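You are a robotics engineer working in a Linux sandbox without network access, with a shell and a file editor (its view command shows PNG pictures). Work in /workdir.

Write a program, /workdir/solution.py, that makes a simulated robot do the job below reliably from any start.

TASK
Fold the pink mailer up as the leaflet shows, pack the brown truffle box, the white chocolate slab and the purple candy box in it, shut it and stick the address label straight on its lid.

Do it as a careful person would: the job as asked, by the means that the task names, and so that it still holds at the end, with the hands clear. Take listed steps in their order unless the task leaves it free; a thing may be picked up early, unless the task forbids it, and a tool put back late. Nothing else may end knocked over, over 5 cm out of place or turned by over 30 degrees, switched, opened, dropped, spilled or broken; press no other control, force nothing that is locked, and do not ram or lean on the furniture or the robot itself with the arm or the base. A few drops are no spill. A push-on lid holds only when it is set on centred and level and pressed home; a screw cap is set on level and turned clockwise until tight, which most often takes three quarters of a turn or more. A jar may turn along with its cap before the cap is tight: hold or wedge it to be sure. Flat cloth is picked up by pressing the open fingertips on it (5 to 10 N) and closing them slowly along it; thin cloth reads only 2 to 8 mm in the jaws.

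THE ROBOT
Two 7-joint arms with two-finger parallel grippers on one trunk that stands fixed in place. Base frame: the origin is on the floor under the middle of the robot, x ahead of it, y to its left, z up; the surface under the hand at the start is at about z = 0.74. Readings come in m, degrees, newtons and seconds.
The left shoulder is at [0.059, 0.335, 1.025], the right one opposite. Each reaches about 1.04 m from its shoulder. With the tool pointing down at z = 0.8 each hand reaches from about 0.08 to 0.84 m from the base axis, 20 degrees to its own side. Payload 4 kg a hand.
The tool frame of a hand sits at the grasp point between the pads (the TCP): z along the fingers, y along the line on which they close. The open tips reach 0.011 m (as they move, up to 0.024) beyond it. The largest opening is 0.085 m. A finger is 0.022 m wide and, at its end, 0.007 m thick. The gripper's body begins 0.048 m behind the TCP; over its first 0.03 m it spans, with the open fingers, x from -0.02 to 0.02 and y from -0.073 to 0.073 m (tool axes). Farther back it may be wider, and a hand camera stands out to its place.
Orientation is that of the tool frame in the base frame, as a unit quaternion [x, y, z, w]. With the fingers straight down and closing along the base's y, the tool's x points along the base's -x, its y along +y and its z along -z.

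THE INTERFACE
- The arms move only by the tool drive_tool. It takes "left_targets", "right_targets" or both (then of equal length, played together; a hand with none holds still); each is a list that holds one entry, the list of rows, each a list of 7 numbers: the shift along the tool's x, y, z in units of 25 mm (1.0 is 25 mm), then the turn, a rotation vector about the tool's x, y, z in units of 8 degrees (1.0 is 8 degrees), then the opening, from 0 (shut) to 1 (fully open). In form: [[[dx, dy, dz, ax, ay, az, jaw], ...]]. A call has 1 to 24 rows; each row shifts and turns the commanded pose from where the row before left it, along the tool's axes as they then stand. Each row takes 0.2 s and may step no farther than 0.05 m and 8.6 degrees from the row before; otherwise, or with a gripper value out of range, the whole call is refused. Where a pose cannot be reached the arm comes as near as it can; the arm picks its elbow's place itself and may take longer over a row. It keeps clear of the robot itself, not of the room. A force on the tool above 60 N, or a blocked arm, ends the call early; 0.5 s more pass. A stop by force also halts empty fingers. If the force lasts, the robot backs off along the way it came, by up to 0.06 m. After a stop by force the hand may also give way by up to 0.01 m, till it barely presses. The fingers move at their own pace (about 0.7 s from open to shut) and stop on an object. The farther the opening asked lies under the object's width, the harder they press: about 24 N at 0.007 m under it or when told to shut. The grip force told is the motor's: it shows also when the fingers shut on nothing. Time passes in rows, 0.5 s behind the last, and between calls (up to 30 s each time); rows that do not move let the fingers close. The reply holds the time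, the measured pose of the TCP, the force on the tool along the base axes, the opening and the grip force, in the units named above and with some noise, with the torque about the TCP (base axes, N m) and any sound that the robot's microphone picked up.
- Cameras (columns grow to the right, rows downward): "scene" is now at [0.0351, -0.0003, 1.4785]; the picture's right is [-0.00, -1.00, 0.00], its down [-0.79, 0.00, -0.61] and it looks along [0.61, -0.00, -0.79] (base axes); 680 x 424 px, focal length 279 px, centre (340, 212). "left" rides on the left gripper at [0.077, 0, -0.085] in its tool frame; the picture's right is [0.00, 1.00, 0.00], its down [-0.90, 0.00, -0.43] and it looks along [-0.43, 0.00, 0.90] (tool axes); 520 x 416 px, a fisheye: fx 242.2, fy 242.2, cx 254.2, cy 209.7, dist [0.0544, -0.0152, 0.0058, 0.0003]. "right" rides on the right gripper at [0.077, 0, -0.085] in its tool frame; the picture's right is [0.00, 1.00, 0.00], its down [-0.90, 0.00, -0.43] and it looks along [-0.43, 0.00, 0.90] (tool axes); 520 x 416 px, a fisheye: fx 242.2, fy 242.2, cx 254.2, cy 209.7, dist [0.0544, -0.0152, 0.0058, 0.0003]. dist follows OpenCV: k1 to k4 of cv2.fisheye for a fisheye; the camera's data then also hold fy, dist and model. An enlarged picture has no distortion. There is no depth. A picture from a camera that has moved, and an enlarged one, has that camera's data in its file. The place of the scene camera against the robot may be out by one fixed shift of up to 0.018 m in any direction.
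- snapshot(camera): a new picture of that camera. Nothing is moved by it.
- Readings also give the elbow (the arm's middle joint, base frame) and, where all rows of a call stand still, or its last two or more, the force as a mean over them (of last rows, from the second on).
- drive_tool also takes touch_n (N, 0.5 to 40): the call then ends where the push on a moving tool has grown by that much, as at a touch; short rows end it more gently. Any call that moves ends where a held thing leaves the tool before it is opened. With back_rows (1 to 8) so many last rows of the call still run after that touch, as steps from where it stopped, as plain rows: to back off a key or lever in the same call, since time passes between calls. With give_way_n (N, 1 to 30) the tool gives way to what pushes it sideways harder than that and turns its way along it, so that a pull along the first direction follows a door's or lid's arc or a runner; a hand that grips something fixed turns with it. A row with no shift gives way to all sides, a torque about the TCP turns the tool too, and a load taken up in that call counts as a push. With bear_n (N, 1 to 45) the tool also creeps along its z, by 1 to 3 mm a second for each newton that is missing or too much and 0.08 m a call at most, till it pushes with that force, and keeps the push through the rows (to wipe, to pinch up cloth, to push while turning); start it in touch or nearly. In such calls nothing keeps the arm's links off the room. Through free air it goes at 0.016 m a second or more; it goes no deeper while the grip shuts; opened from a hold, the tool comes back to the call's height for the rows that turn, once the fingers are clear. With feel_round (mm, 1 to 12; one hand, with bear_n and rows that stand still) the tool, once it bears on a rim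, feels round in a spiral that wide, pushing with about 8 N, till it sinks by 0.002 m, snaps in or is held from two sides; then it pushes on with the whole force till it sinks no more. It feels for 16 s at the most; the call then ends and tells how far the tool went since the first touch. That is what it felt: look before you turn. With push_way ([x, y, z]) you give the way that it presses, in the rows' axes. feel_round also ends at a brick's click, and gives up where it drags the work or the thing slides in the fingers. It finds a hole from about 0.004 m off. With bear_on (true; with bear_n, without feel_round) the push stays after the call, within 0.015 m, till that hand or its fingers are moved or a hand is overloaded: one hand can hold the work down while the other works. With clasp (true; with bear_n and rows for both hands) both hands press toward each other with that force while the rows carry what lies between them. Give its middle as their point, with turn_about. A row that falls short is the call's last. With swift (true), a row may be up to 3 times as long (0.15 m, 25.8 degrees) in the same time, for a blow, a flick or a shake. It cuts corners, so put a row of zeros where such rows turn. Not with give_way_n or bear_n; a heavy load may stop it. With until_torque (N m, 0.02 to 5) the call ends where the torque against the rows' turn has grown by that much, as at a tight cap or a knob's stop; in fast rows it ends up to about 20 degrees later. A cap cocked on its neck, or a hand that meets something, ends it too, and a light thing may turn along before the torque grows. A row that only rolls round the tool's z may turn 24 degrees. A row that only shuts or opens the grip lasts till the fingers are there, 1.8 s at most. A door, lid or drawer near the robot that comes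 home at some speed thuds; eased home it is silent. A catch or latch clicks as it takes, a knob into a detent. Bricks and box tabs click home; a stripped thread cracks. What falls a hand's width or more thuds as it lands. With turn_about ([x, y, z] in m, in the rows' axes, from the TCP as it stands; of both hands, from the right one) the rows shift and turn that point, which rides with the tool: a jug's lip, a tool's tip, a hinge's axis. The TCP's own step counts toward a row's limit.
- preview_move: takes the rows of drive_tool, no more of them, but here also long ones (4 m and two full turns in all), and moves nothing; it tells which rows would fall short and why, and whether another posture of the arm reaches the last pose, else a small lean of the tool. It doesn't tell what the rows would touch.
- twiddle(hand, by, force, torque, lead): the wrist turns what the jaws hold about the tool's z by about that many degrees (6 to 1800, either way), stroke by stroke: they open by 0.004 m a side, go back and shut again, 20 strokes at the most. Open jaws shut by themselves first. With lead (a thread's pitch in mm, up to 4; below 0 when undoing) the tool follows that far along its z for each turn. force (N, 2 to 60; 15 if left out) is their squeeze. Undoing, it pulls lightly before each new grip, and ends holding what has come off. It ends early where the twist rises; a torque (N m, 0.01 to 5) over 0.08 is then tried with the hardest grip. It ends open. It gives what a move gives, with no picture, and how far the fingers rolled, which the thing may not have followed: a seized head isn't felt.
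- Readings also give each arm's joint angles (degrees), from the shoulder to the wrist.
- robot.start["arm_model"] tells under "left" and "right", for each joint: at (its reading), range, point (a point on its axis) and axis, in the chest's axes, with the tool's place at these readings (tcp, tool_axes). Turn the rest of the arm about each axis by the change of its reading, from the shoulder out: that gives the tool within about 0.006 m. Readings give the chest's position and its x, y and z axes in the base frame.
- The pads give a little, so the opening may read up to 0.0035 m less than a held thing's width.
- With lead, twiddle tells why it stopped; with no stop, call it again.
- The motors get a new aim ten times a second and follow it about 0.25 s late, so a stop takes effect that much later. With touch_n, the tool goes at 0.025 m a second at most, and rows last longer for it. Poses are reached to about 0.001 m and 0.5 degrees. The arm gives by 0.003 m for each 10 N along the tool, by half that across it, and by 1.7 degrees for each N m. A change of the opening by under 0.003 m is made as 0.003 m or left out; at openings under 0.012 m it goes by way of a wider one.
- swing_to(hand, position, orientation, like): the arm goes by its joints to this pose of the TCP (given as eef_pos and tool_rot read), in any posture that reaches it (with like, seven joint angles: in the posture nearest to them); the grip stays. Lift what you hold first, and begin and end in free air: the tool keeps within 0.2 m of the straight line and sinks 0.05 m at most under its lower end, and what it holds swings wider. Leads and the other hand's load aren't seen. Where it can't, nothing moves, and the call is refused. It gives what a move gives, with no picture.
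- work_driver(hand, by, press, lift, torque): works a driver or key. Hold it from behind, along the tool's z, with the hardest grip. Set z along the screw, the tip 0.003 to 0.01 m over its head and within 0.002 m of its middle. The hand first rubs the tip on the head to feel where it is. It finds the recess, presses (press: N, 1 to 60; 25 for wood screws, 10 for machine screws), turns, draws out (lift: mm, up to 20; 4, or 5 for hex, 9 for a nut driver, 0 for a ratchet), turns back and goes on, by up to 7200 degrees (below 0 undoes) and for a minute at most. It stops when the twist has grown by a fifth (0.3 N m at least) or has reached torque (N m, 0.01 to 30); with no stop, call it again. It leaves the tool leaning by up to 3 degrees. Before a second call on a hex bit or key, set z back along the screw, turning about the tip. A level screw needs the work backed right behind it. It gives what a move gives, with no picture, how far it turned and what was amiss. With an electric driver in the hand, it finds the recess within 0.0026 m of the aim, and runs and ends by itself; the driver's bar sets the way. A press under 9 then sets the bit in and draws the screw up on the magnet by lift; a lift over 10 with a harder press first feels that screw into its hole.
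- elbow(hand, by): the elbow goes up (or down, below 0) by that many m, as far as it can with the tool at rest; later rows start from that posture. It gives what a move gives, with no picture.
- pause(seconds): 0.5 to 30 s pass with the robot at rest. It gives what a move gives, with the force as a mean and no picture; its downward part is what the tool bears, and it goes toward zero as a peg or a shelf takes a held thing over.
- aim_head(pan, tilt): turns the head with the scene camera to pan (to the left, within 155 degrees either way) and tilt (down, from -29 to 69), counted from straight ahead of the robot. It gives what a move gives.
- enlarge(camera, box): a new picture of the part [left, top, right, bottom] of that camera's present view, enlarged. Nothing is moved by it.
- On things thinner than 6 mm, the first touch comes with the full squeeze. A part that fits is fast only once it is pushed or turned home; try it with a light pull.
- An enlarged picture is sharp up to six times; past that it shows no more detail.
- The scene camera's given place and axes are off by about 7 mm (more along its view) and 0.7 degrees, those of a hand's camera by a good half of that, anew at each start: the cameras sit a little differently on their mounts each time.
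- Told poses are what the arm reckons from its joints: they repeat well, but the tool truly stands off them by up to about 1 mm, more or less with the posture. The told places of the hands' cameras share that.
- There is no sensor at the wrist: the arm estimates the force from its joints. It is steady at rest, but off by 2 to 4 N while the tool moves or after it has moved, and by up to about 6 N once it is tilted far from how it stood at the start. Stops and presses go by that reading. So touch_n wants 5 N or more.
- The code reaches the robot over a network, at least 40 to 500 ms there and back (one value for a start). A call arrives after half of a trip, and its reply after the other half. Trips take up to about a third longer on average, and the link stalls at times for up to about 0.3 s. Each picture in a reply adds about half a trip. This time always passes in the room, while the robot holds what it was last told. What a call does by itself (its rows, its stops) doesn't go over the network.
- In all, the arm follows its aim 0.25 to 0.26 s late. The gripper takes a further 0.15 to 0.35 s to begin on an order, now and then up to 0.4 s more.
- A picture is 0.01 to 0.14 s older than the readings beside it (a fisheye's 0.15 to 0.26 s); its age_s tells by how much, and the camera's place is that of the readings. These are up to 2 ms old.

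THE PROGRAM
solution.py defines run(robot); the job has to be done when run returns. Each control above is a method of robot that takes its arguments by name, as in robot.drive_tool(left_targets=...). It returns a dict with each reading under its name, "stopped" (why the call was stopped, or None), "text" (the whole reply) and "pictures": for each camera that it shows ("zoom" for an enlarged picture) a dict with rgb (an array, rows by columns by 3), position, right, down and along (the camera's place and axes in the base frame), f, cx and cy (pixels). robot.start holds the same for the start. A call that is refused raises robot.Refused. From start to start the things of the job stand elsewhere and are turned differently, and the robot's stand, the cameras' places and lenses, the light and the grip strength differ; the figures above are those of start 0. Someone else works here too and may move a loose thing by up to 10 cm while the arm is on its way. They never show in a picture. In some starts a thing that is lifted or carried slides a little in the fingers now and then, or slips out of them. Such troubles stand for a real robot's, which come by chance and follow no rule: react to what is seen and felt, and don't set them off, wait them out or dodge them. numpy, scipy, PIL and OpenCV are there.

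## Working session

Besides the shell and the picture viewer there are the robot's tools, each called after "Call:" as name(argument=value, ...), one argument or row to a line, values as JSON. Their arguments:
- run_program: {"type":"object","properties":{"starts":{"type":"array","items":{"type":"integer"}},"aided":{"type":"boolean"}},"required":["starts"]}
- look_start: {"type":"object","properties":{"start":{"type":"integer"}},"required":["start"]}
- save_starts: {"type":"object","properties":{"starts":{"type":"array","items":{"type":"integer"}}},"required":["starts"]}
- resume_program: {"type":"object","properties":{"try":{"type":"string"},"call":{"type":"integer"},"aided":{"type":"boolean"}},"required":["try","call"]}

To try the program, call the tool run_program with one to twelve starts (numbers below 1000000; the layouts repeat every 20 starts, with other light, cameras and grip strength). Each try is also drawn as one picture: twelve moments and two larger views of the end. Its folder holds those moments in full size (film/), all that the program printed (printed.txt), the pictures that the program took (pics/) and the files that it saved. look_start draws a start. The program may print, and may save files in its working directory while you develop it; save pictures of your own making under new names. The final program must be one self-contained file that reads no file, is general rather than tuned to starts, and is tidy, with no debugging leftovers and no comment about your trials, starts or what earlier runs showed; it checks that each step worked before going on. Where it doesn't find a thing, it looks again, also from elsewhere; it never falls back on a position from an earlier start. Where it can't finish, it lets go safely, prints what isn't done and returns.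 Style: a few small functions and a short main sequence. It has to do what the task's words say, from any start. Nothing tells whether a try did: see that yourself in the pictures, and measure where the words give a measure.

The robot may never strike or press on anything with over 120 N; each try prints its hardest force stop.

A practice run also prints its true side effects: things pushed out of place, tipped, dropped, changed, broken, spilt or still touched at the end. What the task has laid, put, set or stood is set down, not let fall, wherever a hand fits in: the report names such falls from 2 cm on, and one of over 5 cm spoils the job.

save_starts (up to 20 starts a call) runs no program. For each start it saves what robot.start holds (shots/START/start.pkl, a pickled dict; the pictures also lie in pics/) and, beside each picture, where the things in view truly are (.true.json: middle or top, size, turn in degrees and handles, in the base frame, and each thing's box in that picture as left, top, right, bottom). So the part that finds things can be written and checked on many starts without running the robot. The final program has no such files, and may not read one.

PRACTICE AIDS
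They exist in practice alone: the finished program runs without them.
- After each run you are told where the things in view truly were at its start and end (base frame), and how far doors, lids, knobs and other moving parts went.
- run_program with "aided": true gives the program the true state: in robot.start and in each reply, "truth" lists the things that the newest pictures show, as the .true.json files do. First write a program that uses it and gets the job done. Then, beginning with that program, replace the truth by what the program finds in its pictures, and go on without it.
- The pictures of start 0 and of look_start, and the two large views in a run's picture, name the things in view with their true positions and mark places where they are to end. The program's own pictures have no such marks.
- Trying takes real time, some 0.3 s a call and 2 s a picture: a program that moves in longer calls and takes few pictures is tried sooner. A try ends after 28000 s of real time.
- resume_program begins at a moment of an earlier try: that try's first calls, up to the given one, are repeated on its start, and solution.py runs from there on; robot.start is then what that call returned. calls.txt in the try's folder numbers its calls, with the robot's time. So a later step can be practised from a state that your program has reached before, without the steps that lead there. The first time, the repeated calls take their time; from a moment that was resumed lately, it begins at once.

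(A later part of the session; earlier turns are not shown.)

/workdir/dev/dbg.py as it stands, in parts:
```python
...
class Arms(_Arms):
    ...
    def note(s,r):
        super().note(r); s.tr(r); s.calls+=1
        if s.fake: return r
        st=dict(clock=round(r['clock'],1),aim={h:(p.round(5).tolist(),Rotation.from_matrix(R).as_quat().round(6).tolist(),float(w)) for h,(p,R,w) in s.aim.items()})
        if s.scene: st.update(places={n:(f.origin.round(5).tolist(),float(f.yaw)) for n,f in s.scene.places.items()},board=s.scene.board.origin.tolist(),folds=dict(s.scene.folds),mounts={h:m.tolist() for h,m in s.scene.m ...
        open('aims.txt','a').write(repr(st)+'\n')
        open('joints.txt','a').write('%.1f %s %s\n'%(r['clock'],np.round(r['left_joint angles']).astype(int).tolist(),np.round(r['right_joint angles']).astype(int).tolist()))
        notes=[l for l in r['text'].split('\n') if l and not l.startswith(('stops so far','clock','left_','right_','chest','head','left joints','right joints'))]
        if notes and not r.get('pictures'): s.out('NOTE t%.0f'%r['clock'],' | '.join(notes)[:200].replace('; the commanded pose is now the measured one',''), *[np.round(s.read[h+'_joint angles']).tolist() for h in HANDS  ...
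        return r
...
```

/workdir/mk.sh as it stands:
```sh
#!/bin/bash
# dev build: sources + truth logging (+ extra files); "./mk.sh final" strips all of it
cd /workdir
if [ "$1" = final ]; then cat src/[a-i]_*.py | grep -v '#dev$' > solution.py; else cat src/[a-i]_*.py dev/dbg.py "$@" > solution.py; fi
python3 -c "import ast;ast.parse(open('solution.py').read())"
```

```bash
cd /workdir; cat src/e_fold.py
```

```text
SCOOP = 0.05                          # opening while one finger works on an edge
HOME = Frame((0, 0, 0), 0)

# Room that the card, and a hand at work on it, take on the board: rectangles (x0, y0, x1, y1).
BLANK = [(-0.1, -0.14, 0.116, 0.14), (-0.057, -0.227, 0.057, 0.227), (0.12, -0.135, 0.21, 0.135),
         (0.2, -0.078, 0.285, 0.078)]
FLAP_ROOM = BLANK + [(0.28, 0.03, 0.335, 0.06), (-0.16, -0.12, -0.1, 0.0)]
SIDE_ROOM = {"left": [(-0.057, -0.227, 0.057, 0.227), (-0.035, 0.2, -0.005, 0.278), (-0.11, 0.09, 0.11, 0.19),
                      (0.03, -0.24, 0.13, -0.09)],
             "right": [(-0.057, -0.227, 0.057, 0.1), (-0.05, -0.36, 0.01, -0.2), (-0.11, -0.31, 0.13, -0.09)]}


class Hinge(Frame):
    """A level crease: x runs out along the flat panel; lean is outward, roll is +-90 (jaws across it)."""

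    def __init__(self, box, x, y, outward, roll):
        super().__init__(box.point(x, y, CARD / 2), box.yaw + outward)
        self.roll = roll

    def at(self, xz, lean, width, spot=(0, 0, TIP)):
        return self.pose((xz[0], 0, xz[1]), attitude(self.roll, lean), width, spot)

    def pad(self, xz, lean, depth=0.0, width=SCOOP, finger=1):
        """The pad of the outer finger (or the inner one, -1) at xz, that far up from its tip."""
        return self.at(xz, lean, width, (0, -finger * np.sign(self.roll) * width / 2, finger_reach(width) - depth))

    def pinch(self, angle, radius=0.03, width=0.0, base=(0, 0)):
        return self.at(base + polar(radius, angle), 90 - angle, width)

    def behind(self, angle, lean, gap=0.0, radius=0.05):
        """The shut fingertip against the outside of the panel, when that stands at this angle."""
        back, up = (np.interp(angle, [90, 170], ends) for ends in ([0.0075, 0.002], [0.005, 0.001]))
        return self.at(polar(radius, angle) + polar(back + gap, angle - 90), lean, 0, (0, 0, TIP - up))


def roomy(scene, shape, x, y, yaw, turns=(0,), poses=()):
    """The place near a wanted one where a shape keeps clear of the things about and the hands reach their poses."""
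    things, shape, middle = scene.obstacles(), np.array(shape), scene.board.origin[0]

    def cost(box):
        local = box.local(things)[:, None, :2]
        clear = np.maximum(shape[:, :2] - local, local - shape[:, 2:]).max(axis=2).min()
        wrists = [(hand, box.point(*pose[0]), box.point(*wrist_at(pose))) for hand, pose in poses]
        short = sum(strain(hand, wrist) + 3 * max(0, middle - 0.212 - tip[0]) + max(0, wrist[0] - middle - 0.2)
                    for hand, tip, wrist in wrists)
        return np.linalg.norm(box.origin[:2] - (x, y)) + 0.002 * abs(box.yaw - yaw) + 4 * short - 12 * min(clear, 0.012)
    shifts = np.arange(-0.1, 0.101, 0.01)
    return min((Frame((x + dx, y + dy, scene.top), yaw + by) for dx in shifts for dy in shifts for by in turns), key=cost)


def way_to(scene, shape, goal):
    """Places by which the mailer slides and turns to a goal."""
    box = scene.box
    count = int(abs(goal.yaw - box.yaw) / 15) + 2
    return [roomy(scene, shape, *(box.origin + t * (goal.origin - box.origin))[:2], box.yaw + t * (goal.yaw - box.yaw))
            for t in np.arange(1, count) / count] + [goal]


def lift_edge(arms, hand, hinge, length, push, holds):
    """Pushes on a flat panel's edge and takes it up by friction, which leaves it bent up."""
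    floor, reach = -CARD / 2 - 0.001, length - push
    start = hinge.pad((length + 0.007, floor), 8)
    arms.move({hand: [raised(start, z) for z in (0.03, 0.009, 0.003, 0)],
               **{holder: [raised(pose, z) for z in (0.012, 0.002, -0.008)] for holder, pose in holds.items()}})
    arms.go(hand, hinge.pad((reach, floor), 8),
            *[hinge.pad(polar(reach, t) * (1, 1.05) - (0, CARD / 2), 8) for t in (5, 10, 16, 23, 30, 37, 44, 51)], step=0.007)
    arms.log("lift")  #dev


def scoop(arms, hand, hinge, length, angle):
    """Gets a finger under a lifted panel, raises it to an angle and pinches it."""
    lean = max(90 - angle - 2, 20)
    under = [hinge.pad(polar(length - 0.0025, t), max(min(lean, 78 - t), 90 - angle - 2), np.interp(t, [20, 70], [0.014, 0.026]))
             for t in np.linspace(20, angle - 12, 2 + (angle > 60) * 3)]
    arms.go(hand, hinge.pad((length - 0.011, 0.044), 14), hinge.pad((length + 0.008, 0.028), (14 + lean) / 2),
            hinge.pad((length + 0.005, 0.006), lean), *under,
            hinge.pinch(angle, length - 0.028, 0.02), *stay(hinge.pinch(angle, length - 0.028), 0.6), step=0.02)
    arms.log("pinch")  #dev


def take_edge(arms, scene, hand, panel, crease, length, push, angle, holds=lambda box: {}):
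    """Takes a flat panel up by its edge into a pinch, while the other hand holds the card down."""
    def hover(box):
        return {hand: raised(Hinge(box, *crease).pad((length + 0.007, 0), 8), 0.1),
                **{holder: raised(pose, 0.035) for holder, pose in holds(box).items()}}
    for more in (0, 0.003, 0.006, 0):
        box = scene.approach(hand, MAILER, hover)
        lift_edge(arms, hand, Hinge(box, *crease), length, push + more, holds(box))
        scoop(arms, hand, Hinge(box, *crease), length, angle)
        if arms.holds(hand, CARD):
            return box
        arms.go(hand, arms.backed(hand, 0.05, SCOOP))
        scene.folds[panel] = (12, 15)
    raise Failed(f"no hold on the mailer's {panel} panel")


def side_hold(box):
    """The right hand's shut tip on the near side panel, leaning out, and toward the lid if it is short of room."""
    poses = [box.pose((-0.015, 0.15, 0), attitude(-90, lean, toward), 0) for lean, toward in ((26, 90), (28, 70), (31, 55))]
    return {"right": min(poses, key=lambda pose: strain("right", wrist_at(pose)))}


def swung_lid(box, wall, lid, flap):
    """The hand that pinches the flap, for angles of the back wall, the lid and the flap."""
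    return Hinge(box, HALF_X, 0.05, 0, 90).pinch(wall + lid + flap, FLAP - 0.028, 0, polar(BACK, wall) + polar(LID, wall + lid))


def behind_lid(box):
    return Hinge(box, HALF_X, 0.05, 0, 90).at((0.17, 0.095), 63, 0)


def front_grip(box, angle=90, width=0.0, back=0.0):
    """The right hand on the front wall, on its own side of the notch and leaning to that side."""
    R = turn((0, 1, 0), angle - 90) @ attitude(-90, 23, -90)
    x, z = polar(0.038, angle)
    return box.pose(vec(-HALF_X - x, -0.048, z + CARD / 2) - back * R[:, 2], R, width)


def side_grip(box, hand="left", width=0.0, x=-0.025, z=0.026, lean=12):
    """A hand astride the double wall on its side."""
    return box.pose((x, SIDE[hand] * (HALF_Y - RIM / 2), z), attitude(0, lean, 180), width)


def side_crease(hand, y=HALF_Y):
    return -0.02, SIDE[hand] * y, 90 * SIDE[hand], -90 * SIDE[hand]


def front_crease(box):
    """The hand that best reaches the flat front wall, and how it meets that wall's crease."""
    hand = min(HANDS[::-1], key=lambda hand: strain(hand, wrist_at(Hinge(box, -HALF_X, 0, 180, 90).pad((WALL, 0), 20)))
               + 0.01 * (hand == "right" and not -20 < box.yaw < 120))
    roll = min((-90, 90), key=lambda roll: max(abs(yaw + 180 + roll - 360 * (hand == "right" or roll > 0) - 150 * SIDE[hand])
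                                               for yaw in (box.yaw, 90)))
    return hand, (-HALF_X, 0.03 * SIDE[hand], 180, roll)


def raise_front(arms, scene):
    """Raises the front wall, and by it turns the blank till its lid lies to the left."""
    hand, crease = front_crease(scene.box)
    holder = other(hand)

    def holds(box):
        toward = box.yaw + np.clip(wrap(90 * SIDE[holder] - box.yaw), -90, 90)
        return {holder: (box.point(0.01, crease[1], 0) + 0.01 * unit(toward), attitude(toward, 47, toward), 0)}

    def pinch(box, angle, width=0.0):
        return Hinge(box, *crease).pinch(angle, WALL - 0.028, width)
    arms.expect("FW LFE RFE")  #dev
    box = take_edge(arms, scene, hand, "front", crease, WALL, 0.011, 76, holds)
    arms.fly({holder: [arms.backed(holder, 0.06), parked(holder)]})
    poses = [("left", swung_lid(HOME, 92, 10, -2)), ("left", behind_lid(HOME)), (hand, pinch(HOME, 88)),
             ("right", HOME.pose((-0.015, 0.15, 0), attitude(-90, 28, 70))), ("right", front_grip(HOME, 62, 0, 0.06))]
    goal = roomy(scene, FLAP_ROOM, 0.55, scene.board.origin[1] - 0.06, 90, (-30, -20, -10, 0, 10, 20), poses)
    places = way_to(scene, BLANK, goal)
    arms.expect_none(places, BLANK)  #dev
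    arms.go(hand, pinch(box, 104), *[pinch(place, 104) for place in places], *stay(pinch(goal, 104), 2.6 - 0.4 * len(places)),
            pinch(goal, 88), *jaws(0.03), raised(pinch(goal, 88, 0.03), 0.06), step=0.03)
    scene.places[MAILER], scene.folds["front"] = Frame(goal.point(0.012, 0, 0), goal.yaw), (57, 8)
    arms.log("turned")  #dev
    arms.expect("", FW=57)  #dev
    arms.fly({"right": [parked("right")]})
    scene.approach("left", MAILER, lambda box: {"left": viewing("left", box.point(0.1, 0, 0), box.yaw + 90, 0.32)})
    if abs(scene.box.yaw - goal.yaw) > 25:
        raise Failed("the mailer slipped while it was turned")


def crease_back(arms, box):
    """Presses the back wall so far over that it springs back upright."""
    back = Hinge(box, HALF_X, 0.05, 0, 90)

    def behind(angle, gap=0.0):
        return back.behind(angle, np.interp(angle, [60, 90, 140, 170], [64, 52, 26, 10]), gap, np.interp(angle, [70, 125], [0.059, 0.05]))
    arms.sweep(range(60, 171, 10), "right")  #dev
    arms.go("left", behind_lid(box), behind(55, 0.01), *[behind(t) for t in (*range(60, 140, 10), *range(140, 169, 4))])
    arms.log("peak")  #dev
    arms.go("left", *[behind(t) for t in np.linspace(168, 178, 7)], *stay(behind(178), 3.4))
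    arms.log("held")  #dev
    arms.go("left", *[behind(t) for t in np.linspace(178, 90, 7)[1:]], back.at((0.08, 0.08), 50, 0))
    arms.log("rest")  #dev
    arms.expect("", BW=90, L=0, FW=50, LBE=-42, RBE=-42)  #dev


def raise_back(arms, scene):
    """Takes the lid up by its flap, then creases the back wall."""
    arms.expect("TF L BW LLW RLW LBE RBE", FW=60)  #dev
    box = take_edge(arms, scene, "left", "flap", (HALF_X + BACK + LID, 0.05, 0, 90), FLAP, 0.012, 48, side_hold)
    arms.go("left", *[swung_lid(box, 92 * t, 10 * min(1, 4 * t), 48 - 50 * t) for t in np.linspace(0, 1, 13)[1:]],
            *stay(swung_lid(box, 92, 10, -2), 2.0))
    arms.log("swing")  #dev
    arms.sweep((60, 75, 92), "right")  #dev
    arms.go("left", *[swung_lid(box, wall, 10, 0) for wall in (82, 73, 64)], *jaws(0.03))
    arms.expect("", BW=56, TF=10)  #dev
    arms.fly({"left": [arms.backed("left", 0.05), box.pose((0.286, 0.05, 0.2), attitude(90, 45), 0), behind_lid(box)]})
    scene.folds.update({"back": (91, 6), "lid": (0, 2), "flap": (11, 6), "left back ear": (-38, 15), "right back ear": (-38, 15)})
    for attempt in range(2):
        crease_back(arms, box)
        box = scene.approach("left", MAILER, lambda box: {"left": box.pose((0.24, 0.06, 0.16), attitude(90, 25, 0), 0)})
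        if scene.angles["back"] > 80:
            return arms.park("left")
    raise Failed("the back wall does not stay up")


def slide_for(arms, scene, worker, grip):
    """Slides the box in one hand's grip to where the other hand has room to work."""
    side, hand = SIDE[worker], other(worker)
    poses = [(hand, grip(HOME)), (worker, HOME.pose((0.02, 0.06 * side, 0.02), attitude(0, 34, 145 * side))),
             (worker, HOME.pose((-0.09, 0.12 * side, 0.02), attitude(0, 20, 90 * side))),
             (worker, HOME.pose((-0.02, 0.08 * side, 0.1), attitude(0, 14, -90 * side))), (worker, side_grip(HOME, worker, 0, 0.03, 0.02, 40)),
             *[("left", HOME.pose((0.115, 0.18, 0.12), attitude(0, 56, 72)))] * (worker == "left")]
    goal = roomy(scene, SIDE_ROOM[worker], 0.45, scene.board.origin[1] + 0.04 - 0.045 * side, 3 * side, (0, 9 * side, -6 * side), poses)
    shape = BLANK[:2] if worker == "left" else SIDE_ROOM[worker][:1]
    places = way_to(scene, shape, goal)
    arms.expect_none(places, shape)  #dev
    arms.go(hand, *[grip(place) for place in places], raised(grip(goal), -0.009), step=0.03)
    scene.places[MAILER] = goal
    arms.log("carried")  #dev


def release(arms, box, hand):
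    """Opens a hand that holds a wall and takes it up and out to its side."""
    side = SIDE[hand]
    arms.expect("FW LFE LBE RFE RBE LOW LWT LIW ROW RWT RIW")  #dev
    arms.go(hand, arms.shifted(hand, (0, 0, 0.009)), *jaws(0.025, 0.6), arms.backed(hand, 0.04), arms.backed(hand, 0.085))
    arms.fly({hand: [box.pose((-0.04, 0.18 * side, 0.13), attitude(20 * side, 20, 100 * side), 0)]})


def take_front(arms, scene):
    """Pinches the front wall, stands it up and turns the box by it till the lid is at the far side."""
    for attempt in range(3):
        box = scene.approach("right", MAILER, lambda box: {"right": front_grip(box, 62, 0.04, 0.09)}, arms.backed("right", 0.07))
        angle = np.clip(scene.angles["front"] + 4, 54, 80)
        arms.expect("FW")  #dev
        arms.go("right", front_grip(box, angle, 0.04, 0.045), front_grip(box, angle, 0.04), *stay(front_grip(box, angle), 1.0))
        arms.log("pinch")  #dev
        if arms.holds("right", CARD):
            slide_for(arms, scene, "left", front_grip)
        if arms.holds("right", CARD):
            return scene.folds.update({"front": (89, 1), "back": (86, 5)})
        arms.go("right", *jaws(0.04))
    raise Failed("no hold on the front wall")


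def take_side(arms, scene):
    """Takes the box over by its finished left wall and makes room for the right hand."""
    arms.expect("FW LOW LWT LIW LFE LBE RFE RBE")  #dev
    arms.go("left", *stay(side_grip(scene.box), 0.8))
    arms.log("astride")  #dev
    if not arms.holds("left", DOUBLE):
        raise Failed("no hold on the left wall")
    release(arms, scene.box, "right")
    slide_for(arms, scene, "right", side_grip)


def fold_ears(arms, scene, hand):
    """Turns in the two ears on a hand's side, each so far that it springs back to a right angle."""
    side = SIDE[hand]

    def behind(end, angle):
        along, across = turn((0, 0, end * side), angle) @ (0, side, 0), turn((0, 0, end * side), angle) @ (end, 0, 0)
        c, s = np.abs(unit(angle)[:2])
        p = vec(end * HALF_X, side * EAR_Y, 0.023) + np.interp(angle, [30, 80], [0.043, 0.038]) * along
        lean, toward = (np.interp(angle, [70, 110, 160], v) for v in ([44, 38, 34], [92, 125, 145])) if end > 0 else (20, 90)
        return scene.box.pose(p + (CARD / 2 + 0.011 * c + 0.0065 * s) * across, attitude(12 * side, lean, toward * side), 0, (0, 0, TIP - 0.004))

    def at(x, y, z, lean, toward=90, roll=12):
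        return scene.box.pose((x, y * side, z), attitude(roll * side, lean, toward * side), 0)
    c = hand[0].upper()  #dev
    arms.expect("FW", FW=90)  #dev
    scene.approach(hand, MAILER, lambda box: {hand: at(0.04, 0.2, 0.14, 30, 90, 25)})
    arms.go(hand, at(0.115, 0.16, 0.1, 40, 85), at(0.115, 0.125, 0.065, 43, 85), at(0.115, 0.11, 0.022, 43, 85))
    arms.expect(f"FW {c}BE")  #dev
    arms.go(hand, *[behind(1, t) for t in np.linspace(-20, 172, 10)])
    arms.log("ear", [hand])  #dev
    arms.go(hand, *stay(behind(1, 168), 2.6), *[behind(1, t) for t in (120, 90, 60)], at(0, 0.16, 0.045, 25), at(-0.1, 0.165, 0.035, 20))
    arms.expect(f"FW {c}FE", **{c + "BE": 88})  #dev
    arms.go(hand, *[behind(-1, t) for t in np.linspace(-35, 160, 10)])
    arms.log("ear", [hand])  #dev
    arms.go(hand, *stay(behind(-1, 160), 2.2), *[behind(-1, t) for t in (120, 90, 60)], at(0, 0.15, 0.05, 22))
    arms.expect("FW", **{c + "FE": 88})  #dev
    arms.log("eared", [hand])  #dev
    scene.folds.update({hand + " front ear": (88, 4), hand + " back ear": (88, 4)})


def raise_side(arms, scene, hand):
    """Takes a side panel up by its edge and creases its outer wall."""
    c = hand[0].upper()  #dev
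    arms.expect(f"FW {c}IW {c}WT {c}OW")  #dev
    box = take_edge(arms, scene, hand, hand + " inner", side_crease(hand, HALF_Y + OUTER + RIM), INNER, 0.009, 48)

    def swung(wall, panel):
        return Hinge(box, *side_crease(hand)).pinch(panel, INNER - 0.028, 0, polar(OUTER + RIM - 0.004 * min(1, wall / 30), wall))
    arms.go(hand, *[swung(t, np.interp(t, [0, 45, 90], [48, 82, 94])) for t in np.linspace(0, 88, 11)[1:]],
            *stay(swung(88, 94), 1.0), swung(75, 86), swung(60, 76), *jaws(0.03))
    arms.log("up", [hand])  #dev
    arms.go(hand, arms.backed(hand, 0.045))
    arms.expect(f"FW {c}IW", **{c + "OW": 52, c + "IW": 18})  #dev
    scene.folds.update({hand + " outer": (52, 8), hand + " inner": (17, 8)})


def straighten_back(arms, scene):
    """Nudges the back wall upright: while it leans out, its ear stands in the way of the side wall's rim."""
    def finger(x, y, z, lean=56, toward=72):
        return scene.box.pose((x, y, z), attitude(0, lean, toward), 0, (0.011, 0, TIP))
    way = [finger(0.05, 0.22, 0.15, 35, 80), finger(0.105, 0.18, 0.12), finger(0.095, 0.075, 0.105)]
    arms.expect("FW", BW=81)  #dev
    arms.fly({"left": way})
    arms.expect("FW L LLW")  #dev
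    arms.go("left", *stay(finger(HALF_X + 0.0055, 0.075, 0.105), 0.6), step=0.006)
    arms.log("nudged", ["left"])  #dev
    arms.expect("FW L LLW", BW=88)  #dev
    arms.fly({"left": way[::-1]})
    scene.folds["back"] = (87, 3)


def roll_side(arms, box, hand):
    """Rolls a raised side wall over the ears and squeezes it; tells whether it lies double."""
    outer = Hinge(box, *side_crease(hand))
    c = hand[0].upper()  #dev
    arms.go(hand, outer.at((0.1, 0.14), 20, 0), outer.at((0.12, 0.07), 45, 0), outer.behind(35, 52, 0.008))
    arms.expect(f"FW {c}IW {c}WT {c}OW {c}FE")  #dev

    def inner_pad(*way):
        return [outer.pad((x, z), lean, 0, width, -1) for x, z, lean, width in way]
    arms.go(hand, *[outer.behind(t, np.interp(t, [40, 90], [52, 20])) for t in (45, 55, 65, 75, 85, 90)],
            *inner_pad((0.007, 0.06, 22, 0.012), (0.007, 0.066, 22, 0.03), (0.007, 0.072, 22, 0.045), (0.007, 0.076, 22, 0.05),
                       (0.007, 0.078, 22, 0.05)))
    arms.log("outer", [hand])  #dev
    arms.go(hand, *inner_pad((-0.008, 0.088, 26, 0.05), (-0.025, 0.088, 30, 0.05), (-0.038, 0.076, 30, 0.05),
                             (-0.042, 0.062, 22, 0.049), (-0.041, 0.044, 13, 0.045), (-0.036, 0.027, 5, 0.039),
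                             (-0.032, 0.014, 0, 0.035)), step=0.01)
    arms.log("down", [hand])  #dev
    for start in (0.035, 0.026, 0.022):
        # the fingers rise as they shut, which lifts the tabs over the floor
        arms.go(hand, *[outer.at((0.002 - max(width, 0.011) / 2, z), 0, width) for width, z in
                        zip(np.linspace(start, 0, 7), np.linspace(0.014, 0.028, 7))], outer.at((-RIM / 2, 0.028), 0, 0),
                *stay(outer.at((-RIM / 2, 0.021), 0, 0), 0.4))
        arms.log("squeeze", [hand])  #dev
        if arms.holds(hand, DOUBLE - 0.001):
            return True
        arms.go(hand, *jaws(0.028, 0.6), outer.at((-0.012, 0.014), 0, 0.028))
    return False


def latch_side(arms, box, hand):
    """Guides the rolled wall between the fingers and presses on its rim with the palm; tells whether both tabs click."""
    def leant(z, width):
        return side_grip(box, hand, width, 0.03, z, 40)
    c = hand[0].upper()  #dev
    arms.expect(f"FW {c}IW {c}WT {c}OW {c}FE {c}BE", **{c + "OW": 90, c + "IW": 90, c + "WT": 90})  #dev
    arms.go(hand, *jaws(0.015, 0.4), side_grip(box, hand, 0.015, 0.005, 0.026, 20))
    for width, depth in ((0.0095, 0.001), (0.0095, -0.005), (0.0088, -0.006), (0.0099, -0.006), (0.008, -0.006)):
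        if arms.clicks >= 2:
            break
        arms.go(hand, *stay(leant(0.028, 0.015), 0.6), *stay(leant(0.026, width), 0.8),
                *[leant(z, width) for z in np.linspace(0.016, depth, 5)], leant(depth, width))
        arms.log("palm", [hand])  #dev
        arms.clicks += 2 * arms.fake  #dev
    arms.go(hand, leant(0.024, None), *jaws(0.025, 0.4), side_grip(box, hand, 0.025))
    return arms.clicks >= 2


def fold_side(arms, scene, hand):
    """Folds one side wall over its ears and locks it; leaves the hand astride it."""
    arms.clicks = 0
    fold_ears(arms, scene, hand)
    raise_side(arms, scene, hand)
    if hand == "left":
        straighten_back(arms, scene)
    box = scene.approach(hand, MAILER, lambda box: {hand: Hinge(box, *side_crease(hand)).at((0.1, 0.14), 20, 0)})
    for attempt in range(3):
        if roll_side(arms, box, hand) and latch_side(arms, box, hand):
            scene.folds.update({f"{hand} {panel}": (90, 0) for panel in ("outer", "rim", "inner", "front ear", "back ear")})
            return scene.folds.update({"front": (89.5, 0), "back": (89, 1)})
        arms.go(hand, *jaws(0.03, 0.6), arms.shifted(hand, (0, 0, 0.11)))
    raise Failed(f"the {hand} wall does not lock")


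def fold_box(arms, scene):
    raise_front(arms, scene)
    raise_back(arms, scene)
    take_front(arms, scene)
    fold_side(arms, scene, "left")
    take_side(arms, scene)
    fold_side(arms, scene, "right")
    release(arms, scene.box, "right")
    arms.fly({"right": [parked("right")]})
    goal = Frame((0.47, scene.board.origin[1], scene.top), 0)
    arms.expect_none([goal], [(-0.06, -0.135, 0.06, 0.135)])  #dev
    arms.go("left", side_grip(scene.box), side_grip(goal), raised(side_grip(goal), -0.009), step=0.03)
    scene.places[MAILER] = goal
    release(arms, goal, "left")
    arms.log("folded")  #dev
```

```bash
cd /workdir; cat src/f_pack.py src/g_shut.py src/h_label.py src/i_main.py; cat lg.sh
```

```text
ITEM_X = 0.005                        # the items lie side by side across the mailer, clear of where the flap goes in
CLEAR_OF_TUCKS = (-0.048, -0.081), (0.06, 0.063)
GRIPS = [(14, 0), (21, 0), (28, 0), (14, 0.012), (21, 0.012), (28, 0.012), (14, -0.012), (21, -0.012)]  # lean, shift along the item


def item_grip(item, grip, width, up=0.0):
    """The left hand astride an item, its fingertips just over what that lies on."""
    lean, along = grip
    return item.pose((along, 0, 0.0012 + 0.011 * np.sin(np.radians(lean)) + up), attitude(0, lean, 180), width, (0, 0, finger_reach(0.04)))


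def beside(box, width=None):
    """Where the left hand passes between the items and the open mailer."""
    return box.pose((-0.01, 0.22, 0.15), attitude(0, 5, 180), width)


def look_in(arms, scene):
    """Takes the left hand up from where it is and over the open mailer, and looks in."""
    _, y, z = scene.box.local(arms.aim["left"][0])
    via = [arms.shifted("left", (0, 0, max(0, 0.14 - z))), *[beside(scene.box)] * int(y > 0.2)]
    scene.approach("left", MAILER, lambda box: {"left": box.pose((-0.02, 0, 0.16), attitude(0, 12, 180), OPEN)}, *via)
    return scene.latest


def choose_grip(scene, name):
    """The way round and the grip in which an item is easy to take, clear of the raised lid and of the other items."""
    item, others = scene.places[name], np.vstack([scene.footprint(each) for each in ITEMS if each != name])

    def cost(choice):
        place, (lean, along) = choice
        pose = item_grip(*choice, 0)
        x, y, _ = scene.box.local(pose[0] + pose[1] @ (0.08, 0, -0.125))
        from_lid = np.hypot(max(abs(x - 0.07) - 0.02, 0), max(abs(y) - 0.135, 0))
        from_others = (abs(place.local(others)[:, :2] - (along - 0.003, 0)) - (0.015, 0.04)).max(axis=1).min()
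        roll = split_attitude("left", pose[1])[1]
        return (10 * strain("left", wrist_at(raised(pose, 0.06)), 0.36, 0.66) + 10 * max(0, 0.07 - from_lid) + 40 * max(0, 0.004 - from_others)
                + 0.004 * lean + 5 * abs(along) + 0.0005 * abs(roll) + 0.03 * max(-5 - roll, roll - 230, 0))
    return min(((Frame(item.origin, item.yaw + flip), grip) for flip in (0, 180) for grip in GRIPS), key=cost)


def take_item(arms, scene, name):
    """Picks an item up across its width; gives the grip if it holds it."""
    width = ITEMS[name][1]
    scene.places[name], grip = choose_grip(scene, name)
    arms.expect("")  #dev
    item = scene.approach("left", name, lambda item: {"left": item_grip(item, grip, OPEN, 0.12)}, beside(scene.box, OPEN))
    arms.ignore(name)  #dev
    if arms.go("left", item_grip(item, grip, width + 0.013, 0.028)) and arms.go("left", item_grip(item, grip, None), touch_n=10):
        arms.go("left", *jaws(width - 0.008, 1.0))
        arms.log("took", ["left"])  #dev
        if arms.holds("left", width) and arms.go("left", *[item_grip(item, grip, None, up) for up in (0.005, 0.02, 0.12)], carrying=True):
            return grip
    arms.go("left", *jaws(width + 0.013, 0.4), item_grip(item, grip, None, 0.12))


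def put_item(arms, scene, name, grip, y):
    """Sets the held item down on the mailer's floor; tells whether it was held all the way."""
    width = ITEMS[name][1]
    if not arms.go("left", beside(scene.box), carrying=True):
        return False
    box = scene.approach("left", MAILER, lambda box: {"left": beside(box)})
    spot = Frame(box.point(ITEM_X, y, CARD), box.yaw)
    way = [box.pose((-0.02, 0.1, 0.13), attitude(0, grip[0], 180)), *[item_grip(spot, grip, None, up) for up in (0.09, 0.05, 0.025)]]
    if not (arms.holds("left", width) and arms.go("left", *way, carrying=True)):
        return False
    arms.go("left", item_grip(spot, grip, None, -0.001), touch_n=8, carrying=True)
    arms.log("set", ["left"])  #dev
    held = arms.holds("left", width)
    arms.go("left", *jaws(width + 0.007), item_grip(spot, grip, None, 0.035))
    return held


def push_item(arms, box, name, y):
    """Pushes an item from near the middle of the floor out to one side."""
    def finger(y, z):
        return box.pose((ITEM_X, y, z), attitude(0, 14, 180), 0)
    side = np.sign(y)
    arms.go("left", *stay(finger(-0.018 * side, 0.04), 0.6), finger(-0.018 * side, 0.009))
    arms.go("left", finger(y - side * (ITEMS[name][1] / 2 + 0.0085), 0.009), finger(0.01 * side, 0.012), finger(0, 0.04), step=0.012)


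def drag_item(arms, box, item, y):
    """Drags an item over the mailer's floor, and straightens it, with a fingertip on its top."""
    start = box.local(item.origin)
    outmost = vec(start[0], max(start[1], y, key=abs), 0)
    grip = start + np.clip(outmost, (-0.025, -0.05, 0), (0.025, 0.05, 0)) - outmost
    twist, toward = np.clip(wrap(item.yaw - box.yaw, 180), -30, 30) / 2, -np.copysign(150, outmost[1])

    def finger(p, z, roll):
        return box.pose((*p[:2], z), attitude(roll, 20, toward), 0)
    arms.go("left", *stay(finger(grip / 2, 0.14, twist), 0.6), finger(grip, 0.06, twist), finger(grip, 0.035, twist))
    arms.go("left", finger(grip, 0.015, twist), touch_n=6)
    z, end = box.local(arms.aim["left"][0])[2] - 0.006, grip + (ITEM_X, y, 0) - start
    arms.log("on item", ["left"])  #dev
    arms.go("left", finger(grip, z, twist), finger(end, z, -twist), finger(end, 0.04, -twist), step=0.012)


def pack_item(arms, scene, name, y):
    """Brings an item into the mailer, to a place across its floor."""
    for attempt in range(5):
        grip = take_item(arms, scene, name)
        if grip and put_item(arms, scene, name, grip, 0.018 * np.sign(y)) and y:
            push_item(arms, scene.box, name, y)
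        arms.placed(name, y)  #dev
        if not scene.spot(look_in(arms, scene), name):
            scene.seek("left", name)
        arms.items()  #dev
        if scene.in_box(scene.places[name].origin):
            return shift_item(arms, scene, name, y, 0.008)
    raise Failed(f"the {name} cannot be got into the mailer")


def shift_item(arms, scene, name, y, tolerance):
    """Drags a packed item till it lies straight and near enough to a place."""
    for attempt in range(3):
        item = scene.places[name]
        if abs(scene.box.local(item.origin)[:2] - (ITEM_X, y)).max() < tolerance and abs(wrap(item.yaw - scene.box.yaw, 180)) < 10:
            return
        drag_item(arms, scene.box, item, y)
        arms.placed(name, y)  #dev
        scene.spot(look_in(arms, scene), name)
        arms.items()  #dev


def in_the_way(scene, name):
    """Whether a packed item lies where a wing or the flap has to go."""
    edges = scene.box.local(scene.footprint(name))[:, :2]
    return (edges < CLEAR_OF_TUCKS[0]).any() or (edges > CLEAR_OF_TUCKS[1]).any()


def pack(arms, scene):
    look_in(arms, scene)
    for name, y in ((TRUFFLES, -0.057), (SLAB, 0.057), (CANDY, 0)):
        pack_item(arms, scene, name, y)
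    for attempt in range(3):
        for name in ITEMS:
            scene.spot(scene.latest, name)
        astray = [(name, y) for name, y in ((SLAB, 0.035), (TRUFFLES, -0.055), (CANDY, -0.008)) if in_the_way(scene, name)]
        if not astray:
            return
        shift_item(arms, scene, *astray[0], 0.005 / (1 + attempt))
    raise Failed("the items lie in the way of the lid")


class Lid(Frame):
    """The lid, tilted forward from upright: z runs up it from its hinge, x out of its outer face."""

    def __init__(self, box, tilt):
        super().__init__(box.point(HALF_X + 0.001, 0, BACK + CARD / 2), box.yaw)
        self.R = self.R @ turn((0, 1, 0), -tilt)

    def flap_grip(self, width, back=0.0):
        R = turn((0, 1, 0), -10) @ attitude(-90, 22, -90)
        return self.pose(vec(-0.0035, 0, LID + 0.02) - back * R[:, 2], R, width)

    def wing(self, hand, angle, width=0.0, gap=0.0):
        """The front finger's tip against the outside of a wing that stands at this angle."""
        side = SIDE[hand]
        out, forward = polar(np.interp(angle, [100, 180], [0.04, 0.026]), angle) + polar(CARD / 2 + gap, angle - 90)
        spot = (0.011, side * (width / 2 + np.interp(angle, [80, 100], [0.0065, 0])), finger_reach(width))
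        return self.pose((-forward, side * (WING_Y + out), 0.077), attitude(90 * side, 60, 90 * side), width, spot)

    def clamp(self, width=0.0, back=0.0):
        """The left hand round the lid and its folded wing."""
        R = attitude(90, 60, 90)
        return self.pose(vec(-max(width - CARD, 0.002) / 2, WING_Y - 0.018, 0.068) - back * R[:, 2], R, width)

    def flap(self, angle, lean, radius=0.04, gap=0.0):
        """The right hand's shut tip against the outside of the flap; its wrist leans forward from the lid's plane."""
        up, forward = polar(radius, angle) + polar(CARD / 2 + gap, angle - 90)
        edge = np.interp(angle - lean, [75, 105], [0.011, -0.011])
        return self.pose((-forward, 0.042, LID + up), turn((0, 1, 0), -lean) @ attitude(0, 6, -90), 0, (edge, 0, TIP))

    def top(self, gap):
        """The right hand's shut tip on the lid, near its free edge."""
        return self.point(CARD / 2, -0.005, 0.09) + (0, 0, gap + 0.002), attitude(self.yaw, 8, self.yaw - 90), 0


def take_lid(arms, box):
    """Folds the left wing flat onto the lid and holds both, while the right hand steadies the flap."""
    lid = Lid(box, 0)
    way = [box.pose((-0.02, 0.2, 0.19), attitude(50, 35, 90), 0.05), box.pose((0.06, 0.215, 0.17), attitude(85, 55, 90)),
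           box.pose((0.095, 0.175, 0.155), attitude(90, 60, 90))]
    arms.expect("", FW=90, BW=90, L=0, TF=10, **{c + k: 90 for c in "LR" for k in ("OW", "WT", "IW", "FE", "BE")})  #dev
    arms.fly({"left": way, "right": [lid.flap_grip(0.04, 0.12), lid.flap_grip(0.04, 0.06)]})
    arms.expect("TF")  #dev
    arms.move({"left": [lid.wing("left", 0, 0.05, 0.012)], "right": [lid.flap_grip(0.04), *stay(lid.flap_grip(0), 1.0), raised(lid.flap_grip(0), -0.006)]})
    arms.log("flap")  #dev
    if not arms.holds("right", CARD):
        raise Failed("no hold on the flap")
    arms.expect("TF LLW L")  #dev
    for attempt in range(2):
        arms.go("left", *[lid.wing("left", t, 0.05) for t in range(0, 106, 15)],
                *[lid.wing("left", t, width) for t, width in ((120, 0.042), (132, 0.034), (144, 0.026), (156, 0.018))],
                *stay(lid.clamp(), 1.0), raised(lid.clamp(), -0.006))
        arms.log("clamped")  #dev
        if arms.holds("left", 2 * CARD):
            return arms.go("right", lid.flap_grip(0), *jaws(0.03, 0.6), lid.flap_grip(0.03, 0.055))
        arms.go("left", *jaws(0.05), arms.backed("left", 0.08), way[-1], lid.wing("left", 0, 0.05, 0.012))
    raise Failed("no hold on the lid and its wing")


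def crease_flap(arms, box):
    lid = Lid(box, 0)
    arms.expect("LLW L", LLW=180)  #dev
    arms.fly({"right": [lid.flap_grip(0, 0.06), raised(lid.flap(-10, 0, 0.045, 0.004), 0.025)]})
    arms.expect("LLW L TF")  #dev
    arms.go("right", *[lid.flap(t, np.interp(t, [60, 110], [0, 10]), 0.045)
                       for t in (-10, 10, 25, 40, 55, 70, 85, 100, 110, 110, 110, 110, 85, 60, 35)])
    arms.log("frest")  #dev
    arms.expect("LLW L", TF=55)  #dev


def tuck_wing(arms, box):
    """Turns the right wing in and lowers the lid till the side wall keeps it there."""
    lid = Lid(box, 0)
    arms.fly({"right": [box.pose((0.05, -0.06, 0.26), attitude(-60, 30, -90), 0), box.pose((0.085, -0.175, 0.165), attitude(-90, 60, -90), 0)]})
    arms.expect("LLW L RLW")  #dev
    arms.go("right", lid.wing("right", 0, 0, 0.012), *[lid.wing("right", t) for t in (*range(0, 106, 15), 112)])
    arms.log("r112")  #dev
    arms.expect("LLW L RLW TF")  #dev
    arms.move({"left": [Lid(box, t).clamp() for t in range(0, 49, 6)], "right": [Lid(box, t).wing("right", 101) for t in range(0, 49, 6)]})
    arms.log("lowered")  #dev
    arms.expect("LLW L RLW", L=48, RLW=90, TF=55)  #dev
    arms.go("right", Lid(box, 48).wing("right", 90, 0, 0.015), Lid(box, 48).wing("right", 80, 0, 0.025))


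def tuck_flap(arms, box):
    """Bends the flap in and lowers the lid till the flap's edge is behind the front wall."""
    lid = Lid(box, 48)
    arms.fly({"right": [box.pose((-0.03, -0.11, 0.17), attitude(-50, 30, -90), 0), raised(lid.flap(40, -32), 0.025)]})
    arms.log("at flap")  #dev
    arms.expect("LLW L RLW TF")  #dev
    arms.go("right", *[lid.flap(t, -28, np.interp(t, [70, 120], [0.04, 0.032])) for t in (40, 55, 70, 85, 100, 110, 120)])
    arms.log("f120")  #dev
    steps = ((54, 120, 0.031), (60, 120, 0.029), (65, 117, 0.026), (69, 112, 0.022))
    arms.move({"left": [Lid(box, t).clamp() for t, _, _ in steps], "right": [Lid(box, t).flap(angle, 18 - t, radius) for t, angle, radius in steps]})
    arms.log("in")  #dev


def press_lid(arms, box):
    """Takes the lid over from the left hand and presses it home; tells whether it went all the way."""
    lid = Lid(box, 68)
    arms.go("right", lid.flap(100, -52, 0.016, 0.004), raised(lid.flap(100, -56, 0.016, 0.004), 0.035), lid.top(0.02), lid.top(0.003), lid.top(0))
    arms.log("on top")  #dev
    arms.go("left", *stay(lid.clamp(0.012), 0.6), *[lid.clamp(0.012, back) for back in (0.008, 0.016, 0.024, 0.032, 0.05)],
            box.pose((-0.02, 0.14, 0.12), attitude(60, 50, 100)), box.pose((0, 0.18, 0.16), attitude(50, 25, 100)))
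    arms.log("out")  #dev
    arms.go("right", *[Lid(box, t).top(0) for t in (72, 76, 80, 84, 88, 90)], *stay(Lid(box, 90).top(-0.008), 2.0))
    arms.log("pressed")  #dev
    home = box.local(arms.tip("right"))[2] < HEIGHT + 0.001
    arms.go("right", *[Lid(box, 90).top(gap) for gap in (0.002, 0.03, 0.08)])
    arms.fly({"right": [parked("right")]})
    return home


def look_at_lid(scene):
    return scene.approach("left", MAILER, lambda box: {"left": viewing("left", box.point(0, 0, HEIGHT), box.yaw + 10, 0.23)})


def shut(arms, scene):
    box = scene.box
    take_lid(arms, box)
    crease_flap(arms, box)
    tuck_wing(arms, box)
    tuck_flap(arms, box)
    if not press_lid(arms, box):
        raise Failed("the lid does not go home")
    scene.folds.update({"lid": (91, 2), "flap": (90, 0), "left wing": (92, 0), "right wing": (92, 0)})
    arms.expect("", L=90, TF=90, LLW=90, RLW=90)  #dev
    look_at_lid(scene)
    arms.log("shut")  #dev


LABEL_SIZE, LABEL_SPOT = (0.05, 0.07, 0), (0.002, -0.018, HEIGHT)
HOVER, DROOP = 0.045, 0.008           # of the pinch over the lid, and of the label's middle under the pinch


def label_grip(label, pitch, width, back=0.0, up=0.0):
    """The right hand on the label's near right corner, reaching in from the right."""
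    R = attitude(-190, 90 - pitch, -100)
    return label.pose(vec(-0.02, -0.024, up) - back * R[:, 2], R, width)


def take_label(arms, scene):
    """Pinches the end of the label that juts out of the feeder, and draws it up and off."""
    scene.places[LABEL] = Frame(scene.places[FEEDER].origin + (-0.058, 0, FEEDER_TOP), 0)
    label = scene.approach("right", LABEL, lambda label: {"right": viewing("right", label.origin, -180, 0.2)})
    arms.fly({"right": [raised(label_grip(label, 50, 0.02, 0.05), 0.1), label_grip(label, 10, 0.02, 0.05)]})
    arms.ignore(LABEL)  #dev
    arms.go("right", label_grip(label, 10, 0.02, 0.02), label_grip(label, 10, 0.02), *stay(label_grip(label, 10, 0), 1.0))
    arms.label("pinched", label)  #dev
    arms.go("right", *[label_grip(Frame(label.point(-out, 0, up), label.yaw), 10, 0)
                       for out, up in ((0.003, 0.005), (0.01, 0.012), (0.02, 0.025), (0.03, 0.06))], step=0.006)
    arms.label("off", label)  #dev


def label_over_lid(scene, up):
    """Where the left camera's latest view shows the label at a height over the lid, if it does."""
    view, box = scene.latest, scene.box
    lid = view.drawn([box.point(0, 0, HEIGHT) + mirrored((-0.045, 0.076), (0.05, 0.076)) @ box.R.T]) > 0
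    for misfit, label in find_block(view, lid & ~view.pink & ~view.dark, LABEL_SIZE, scene.top + HEIGHT + up, 0.003)[:1]:
        scene.arms.label("seen %.3f" % misfit, Frame(label.origin, box.yaw + wrap(label.yaw - box.yaw, 180)))  #dev
        if misfit < 0.06:
            return Frame(label.origin, box.yaw + wrap(label.yaw - box.yaw, 180))


def fetch_label(arms, scene):
    """Brings the label over the lid; gives the place to aim it at, allowing for how it sits in the fingers."""
    for attempt in range(3):
        take_label(arms, scene)
        scene.spot(scene.view("left"), MAILER)
        goal = Frame(scene.box.point(*LABEL_SPOT), scene.box.yaw)
        arms.expect("L")  #dev
        arms.go("right", label_grip(goal, 10, 0, 0, HOVER + 0.03), *stay(label_grip(goal, 10, 0, 0, HOVER), 0.6), step=0.03)
        arms.label("over", goal)  #dev
        scene.view("left")
        label = label_over_lid(scene, HOVER - DROOP)
        label = goal if arms.fake else label  #dev
        if label:
            return Frame(goal.point(*label.local(goal.origin)[:2], 0), 2 * goal.yaw - label.yaw)
        arms.fly({"right": [raised(label_grip(goal, 50, None, 0.08), 0.1), parked("right")]})
    raise Failed("the label cannot be got from the feeder")


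def stick_label(arms, scene):
    """Lays the label on the lid, holds its free end down while the fingers let go, and rubs it on."""
    aim = fetch_label(arms, scene)
    goal = Frame(scene.box.point(*LABEL_SPOT), scene.box.yaw)

    def finger(x, y, z):
        return goal.pose((x, y, z), attitude(0, 22, 90), 0)
    arms.go("right", label_grip(aim, 28, 0, 0, 0.052), *[label_grip(aim, 28, 0, 0, up) for up in (0.03, 0.018, 0.009)], step=0.006)
    arms.label("laid", goal)  #dev
    arms.go("left", *stay(finger(0, 0.024, 0.06), 0.4), finger(0, 0.024, 0.012), finger(0, 0.024, -0.004))
    arms.label("pressed", goal)  #dev
    arms.go("right", *stay(label_grip(aim, 28, 0.008, 0, 0.012), 0.8),
            raised(label_grip(Frame(aim.point(0, -0.04, 0), aim.yaw), 28, None), 0.012), step=0.004)
    arms.label("left", goal)  #dev
    arms.fly({"right": [goal.pose((-0.02, -0.15, 0.08), attitude(-180, 40, -90)), parked("right")]})
    arms.go("left", finger(0, -0.03, -0.004), *[finger(x, y, z) for x in (-0.015, 0.015) for y, z in
                                                ((-0.03, 0.01), (0.028, 0.01), (0.028, -0.004), (-0.03, -0.004))],
            finger(0.015, -0.03, 0.04), step=0.015)
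    arms.label("wiped", goal)  #dev
    box = look_at_lid(scene)
    label = label_over_lid(scene, -0.002)
    arms.log("end")  #dev
    if not label or abs(label.yaw - box.yaw) > 8 or (abs(box.local(label.origin)[:2]) > (0.025, 0.042)).any():
        raise Failed("the label is not seen straight on the lid")


def stand_clear(arms, scene):
    """Sets down what a hand still carries, lets go, and takes both hands up and aside."""
    for hand in HANDS:
        if arms.read[hand + "_gripper_force"] > 5 and arms.width(hand) > 0.025:
            arms.go(hand, arms.shifted(hand, (0, 0, -0.3)), touch_n=6, carrying=True)
        if scene.aloft(arms.aim[hand])[0][2] > arms.aim[hand][0][2] + 0.06:
            arms.go(hand, *jaws(min(OPEN, arms.width(hand) + 0.014)), arms.backed(hand, 0.06))
        arms.fly({hand: [scene.aloft(arms.aim[hand]), scene.aloft(parked(hand))]})


def run(robot):
    arms = Arms(robot)
    scene = Scene(arms)
    steps = [("fold the mailer", fold_box), ("pack it", pack), ("shut it", shut), ("stick the label on", stick_label)]
    try:
        scene.survey()
        while steps:
            steps[0][1](arms, scene)
            steps.pop(0)
    except (Failed, robot.Refused) as trouble:
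        print(f"Stopped: {trouble}. Not done: {', '.join(what for what, _ in steps)}.")
    stand_clear(arms, scene)
#!/bin/bash
cut -c1-220 runs/$1*/log.txt | sed 's/ [LR][BF]E=\(89\|90\)//g; s/ [LR]OW=\(89\|90\)//g; s/ [LR]\(IW\|WT\)=[0-9]*//g; s/ bw~[0-9]*//'
```

```bash
cd /workdir; python3 - <<'E'
s=open('dev/dbg.py').read()
s=s.replace("round(r['clock'],1)","round(s.read['clock'],1)").replace("%(r['clock'],np.round(r['left_joint angles']).astype(int).tolist(),np.round(r['right_joint angles']).astype(int).tolist())","%(s.read['clock'],np.round(s.read['left_joint angles']).astype(int).tolist(),np.round(s.read['right_joint angles']).astype(int).tolist())").replace("'NOTE t%.0f'%r['clock']","'NOTE t%.0f'%s.read['clock']")
open('dev/dbg.py','w').write(s)
E
grep -n "r\['" dev/dbg.py | cut -c1-200; grep -n "def snapshot" -A4 dev/fake.py | cut -c1-250; ./mk.sh; wc solution.py; ls runs | tail -3; cat runs/046_start0/printed.txt | tail; cat runs/046_start0/calls.txt
```

```text
30:        notes=[l for l in r['text'].split('\n') if l and not l.startswith(('stops so far','clock','left_','right_','chest','head','left joints','right joints'))]
31:        if notes and not r.get('pictures'): s.out('NOTE t%.0f'%s.read['clock'],' | '.join(notes)[:200].replace('; the commanded pose is now the measured one',''), *[np.round(s.read[h+'_joint angles
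94:    def snapshot(s,camera): r=s.reply(); r['pictures']={camera:s.start['pictures'][camera]}; s.t+=.3; return r
95-    def enlarge(s,camera,box): return s.reply()
96-    def swing_to(s,hand,position,orientation,like):
97-        s.p[hand]=V(*position); s.R[hand]=Rot.from_quat(orientation).as_matrix(); s.q[hand],e=kin.ik(hand,s.p[hand],s.R[hand],like); s.t+=3; s.flag(s.where(),'swing IK',-e*1000,-2); return s.reply()
98-    def aim_head(s,pan,tilt): return s.reply()
 1485  9277 77519 solution.py
046_start17
046_start7
046_start9
                  ~~~~~~~~~^^^^^^
  File "solution.py", line 1456, in view
    v=super().view(hand); s.n+=1; v.tag='%02d%s'%(s.n,hand[0])
  File "solution.py", line 470, in view
    self.latest = View(self.arms.note(self.arms.robot.snapshot(camera=hand))["pictures"][hand], self.mounts[hand])
                       ~~~~~~~~~~~~~~^^^^^^^^^^^^^^^^^^^^^^^^^^^^^^^^^^^^^^^
  File "solution.py", line 1394, in note
    st=dict(clock=round(r['clock'],1),aim={h:(p.round(5).tolist(),Rotation.from_matrix(R).as_quat().round(6).tolist(),float(w)) for h,(p,R,w) in s.aim.items()})
                        ~^^^^^^^^^
KeyError: 'clock'
1 1.1 s pause
2 7.5 s swing_to
3 7.7 s snapshot
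```

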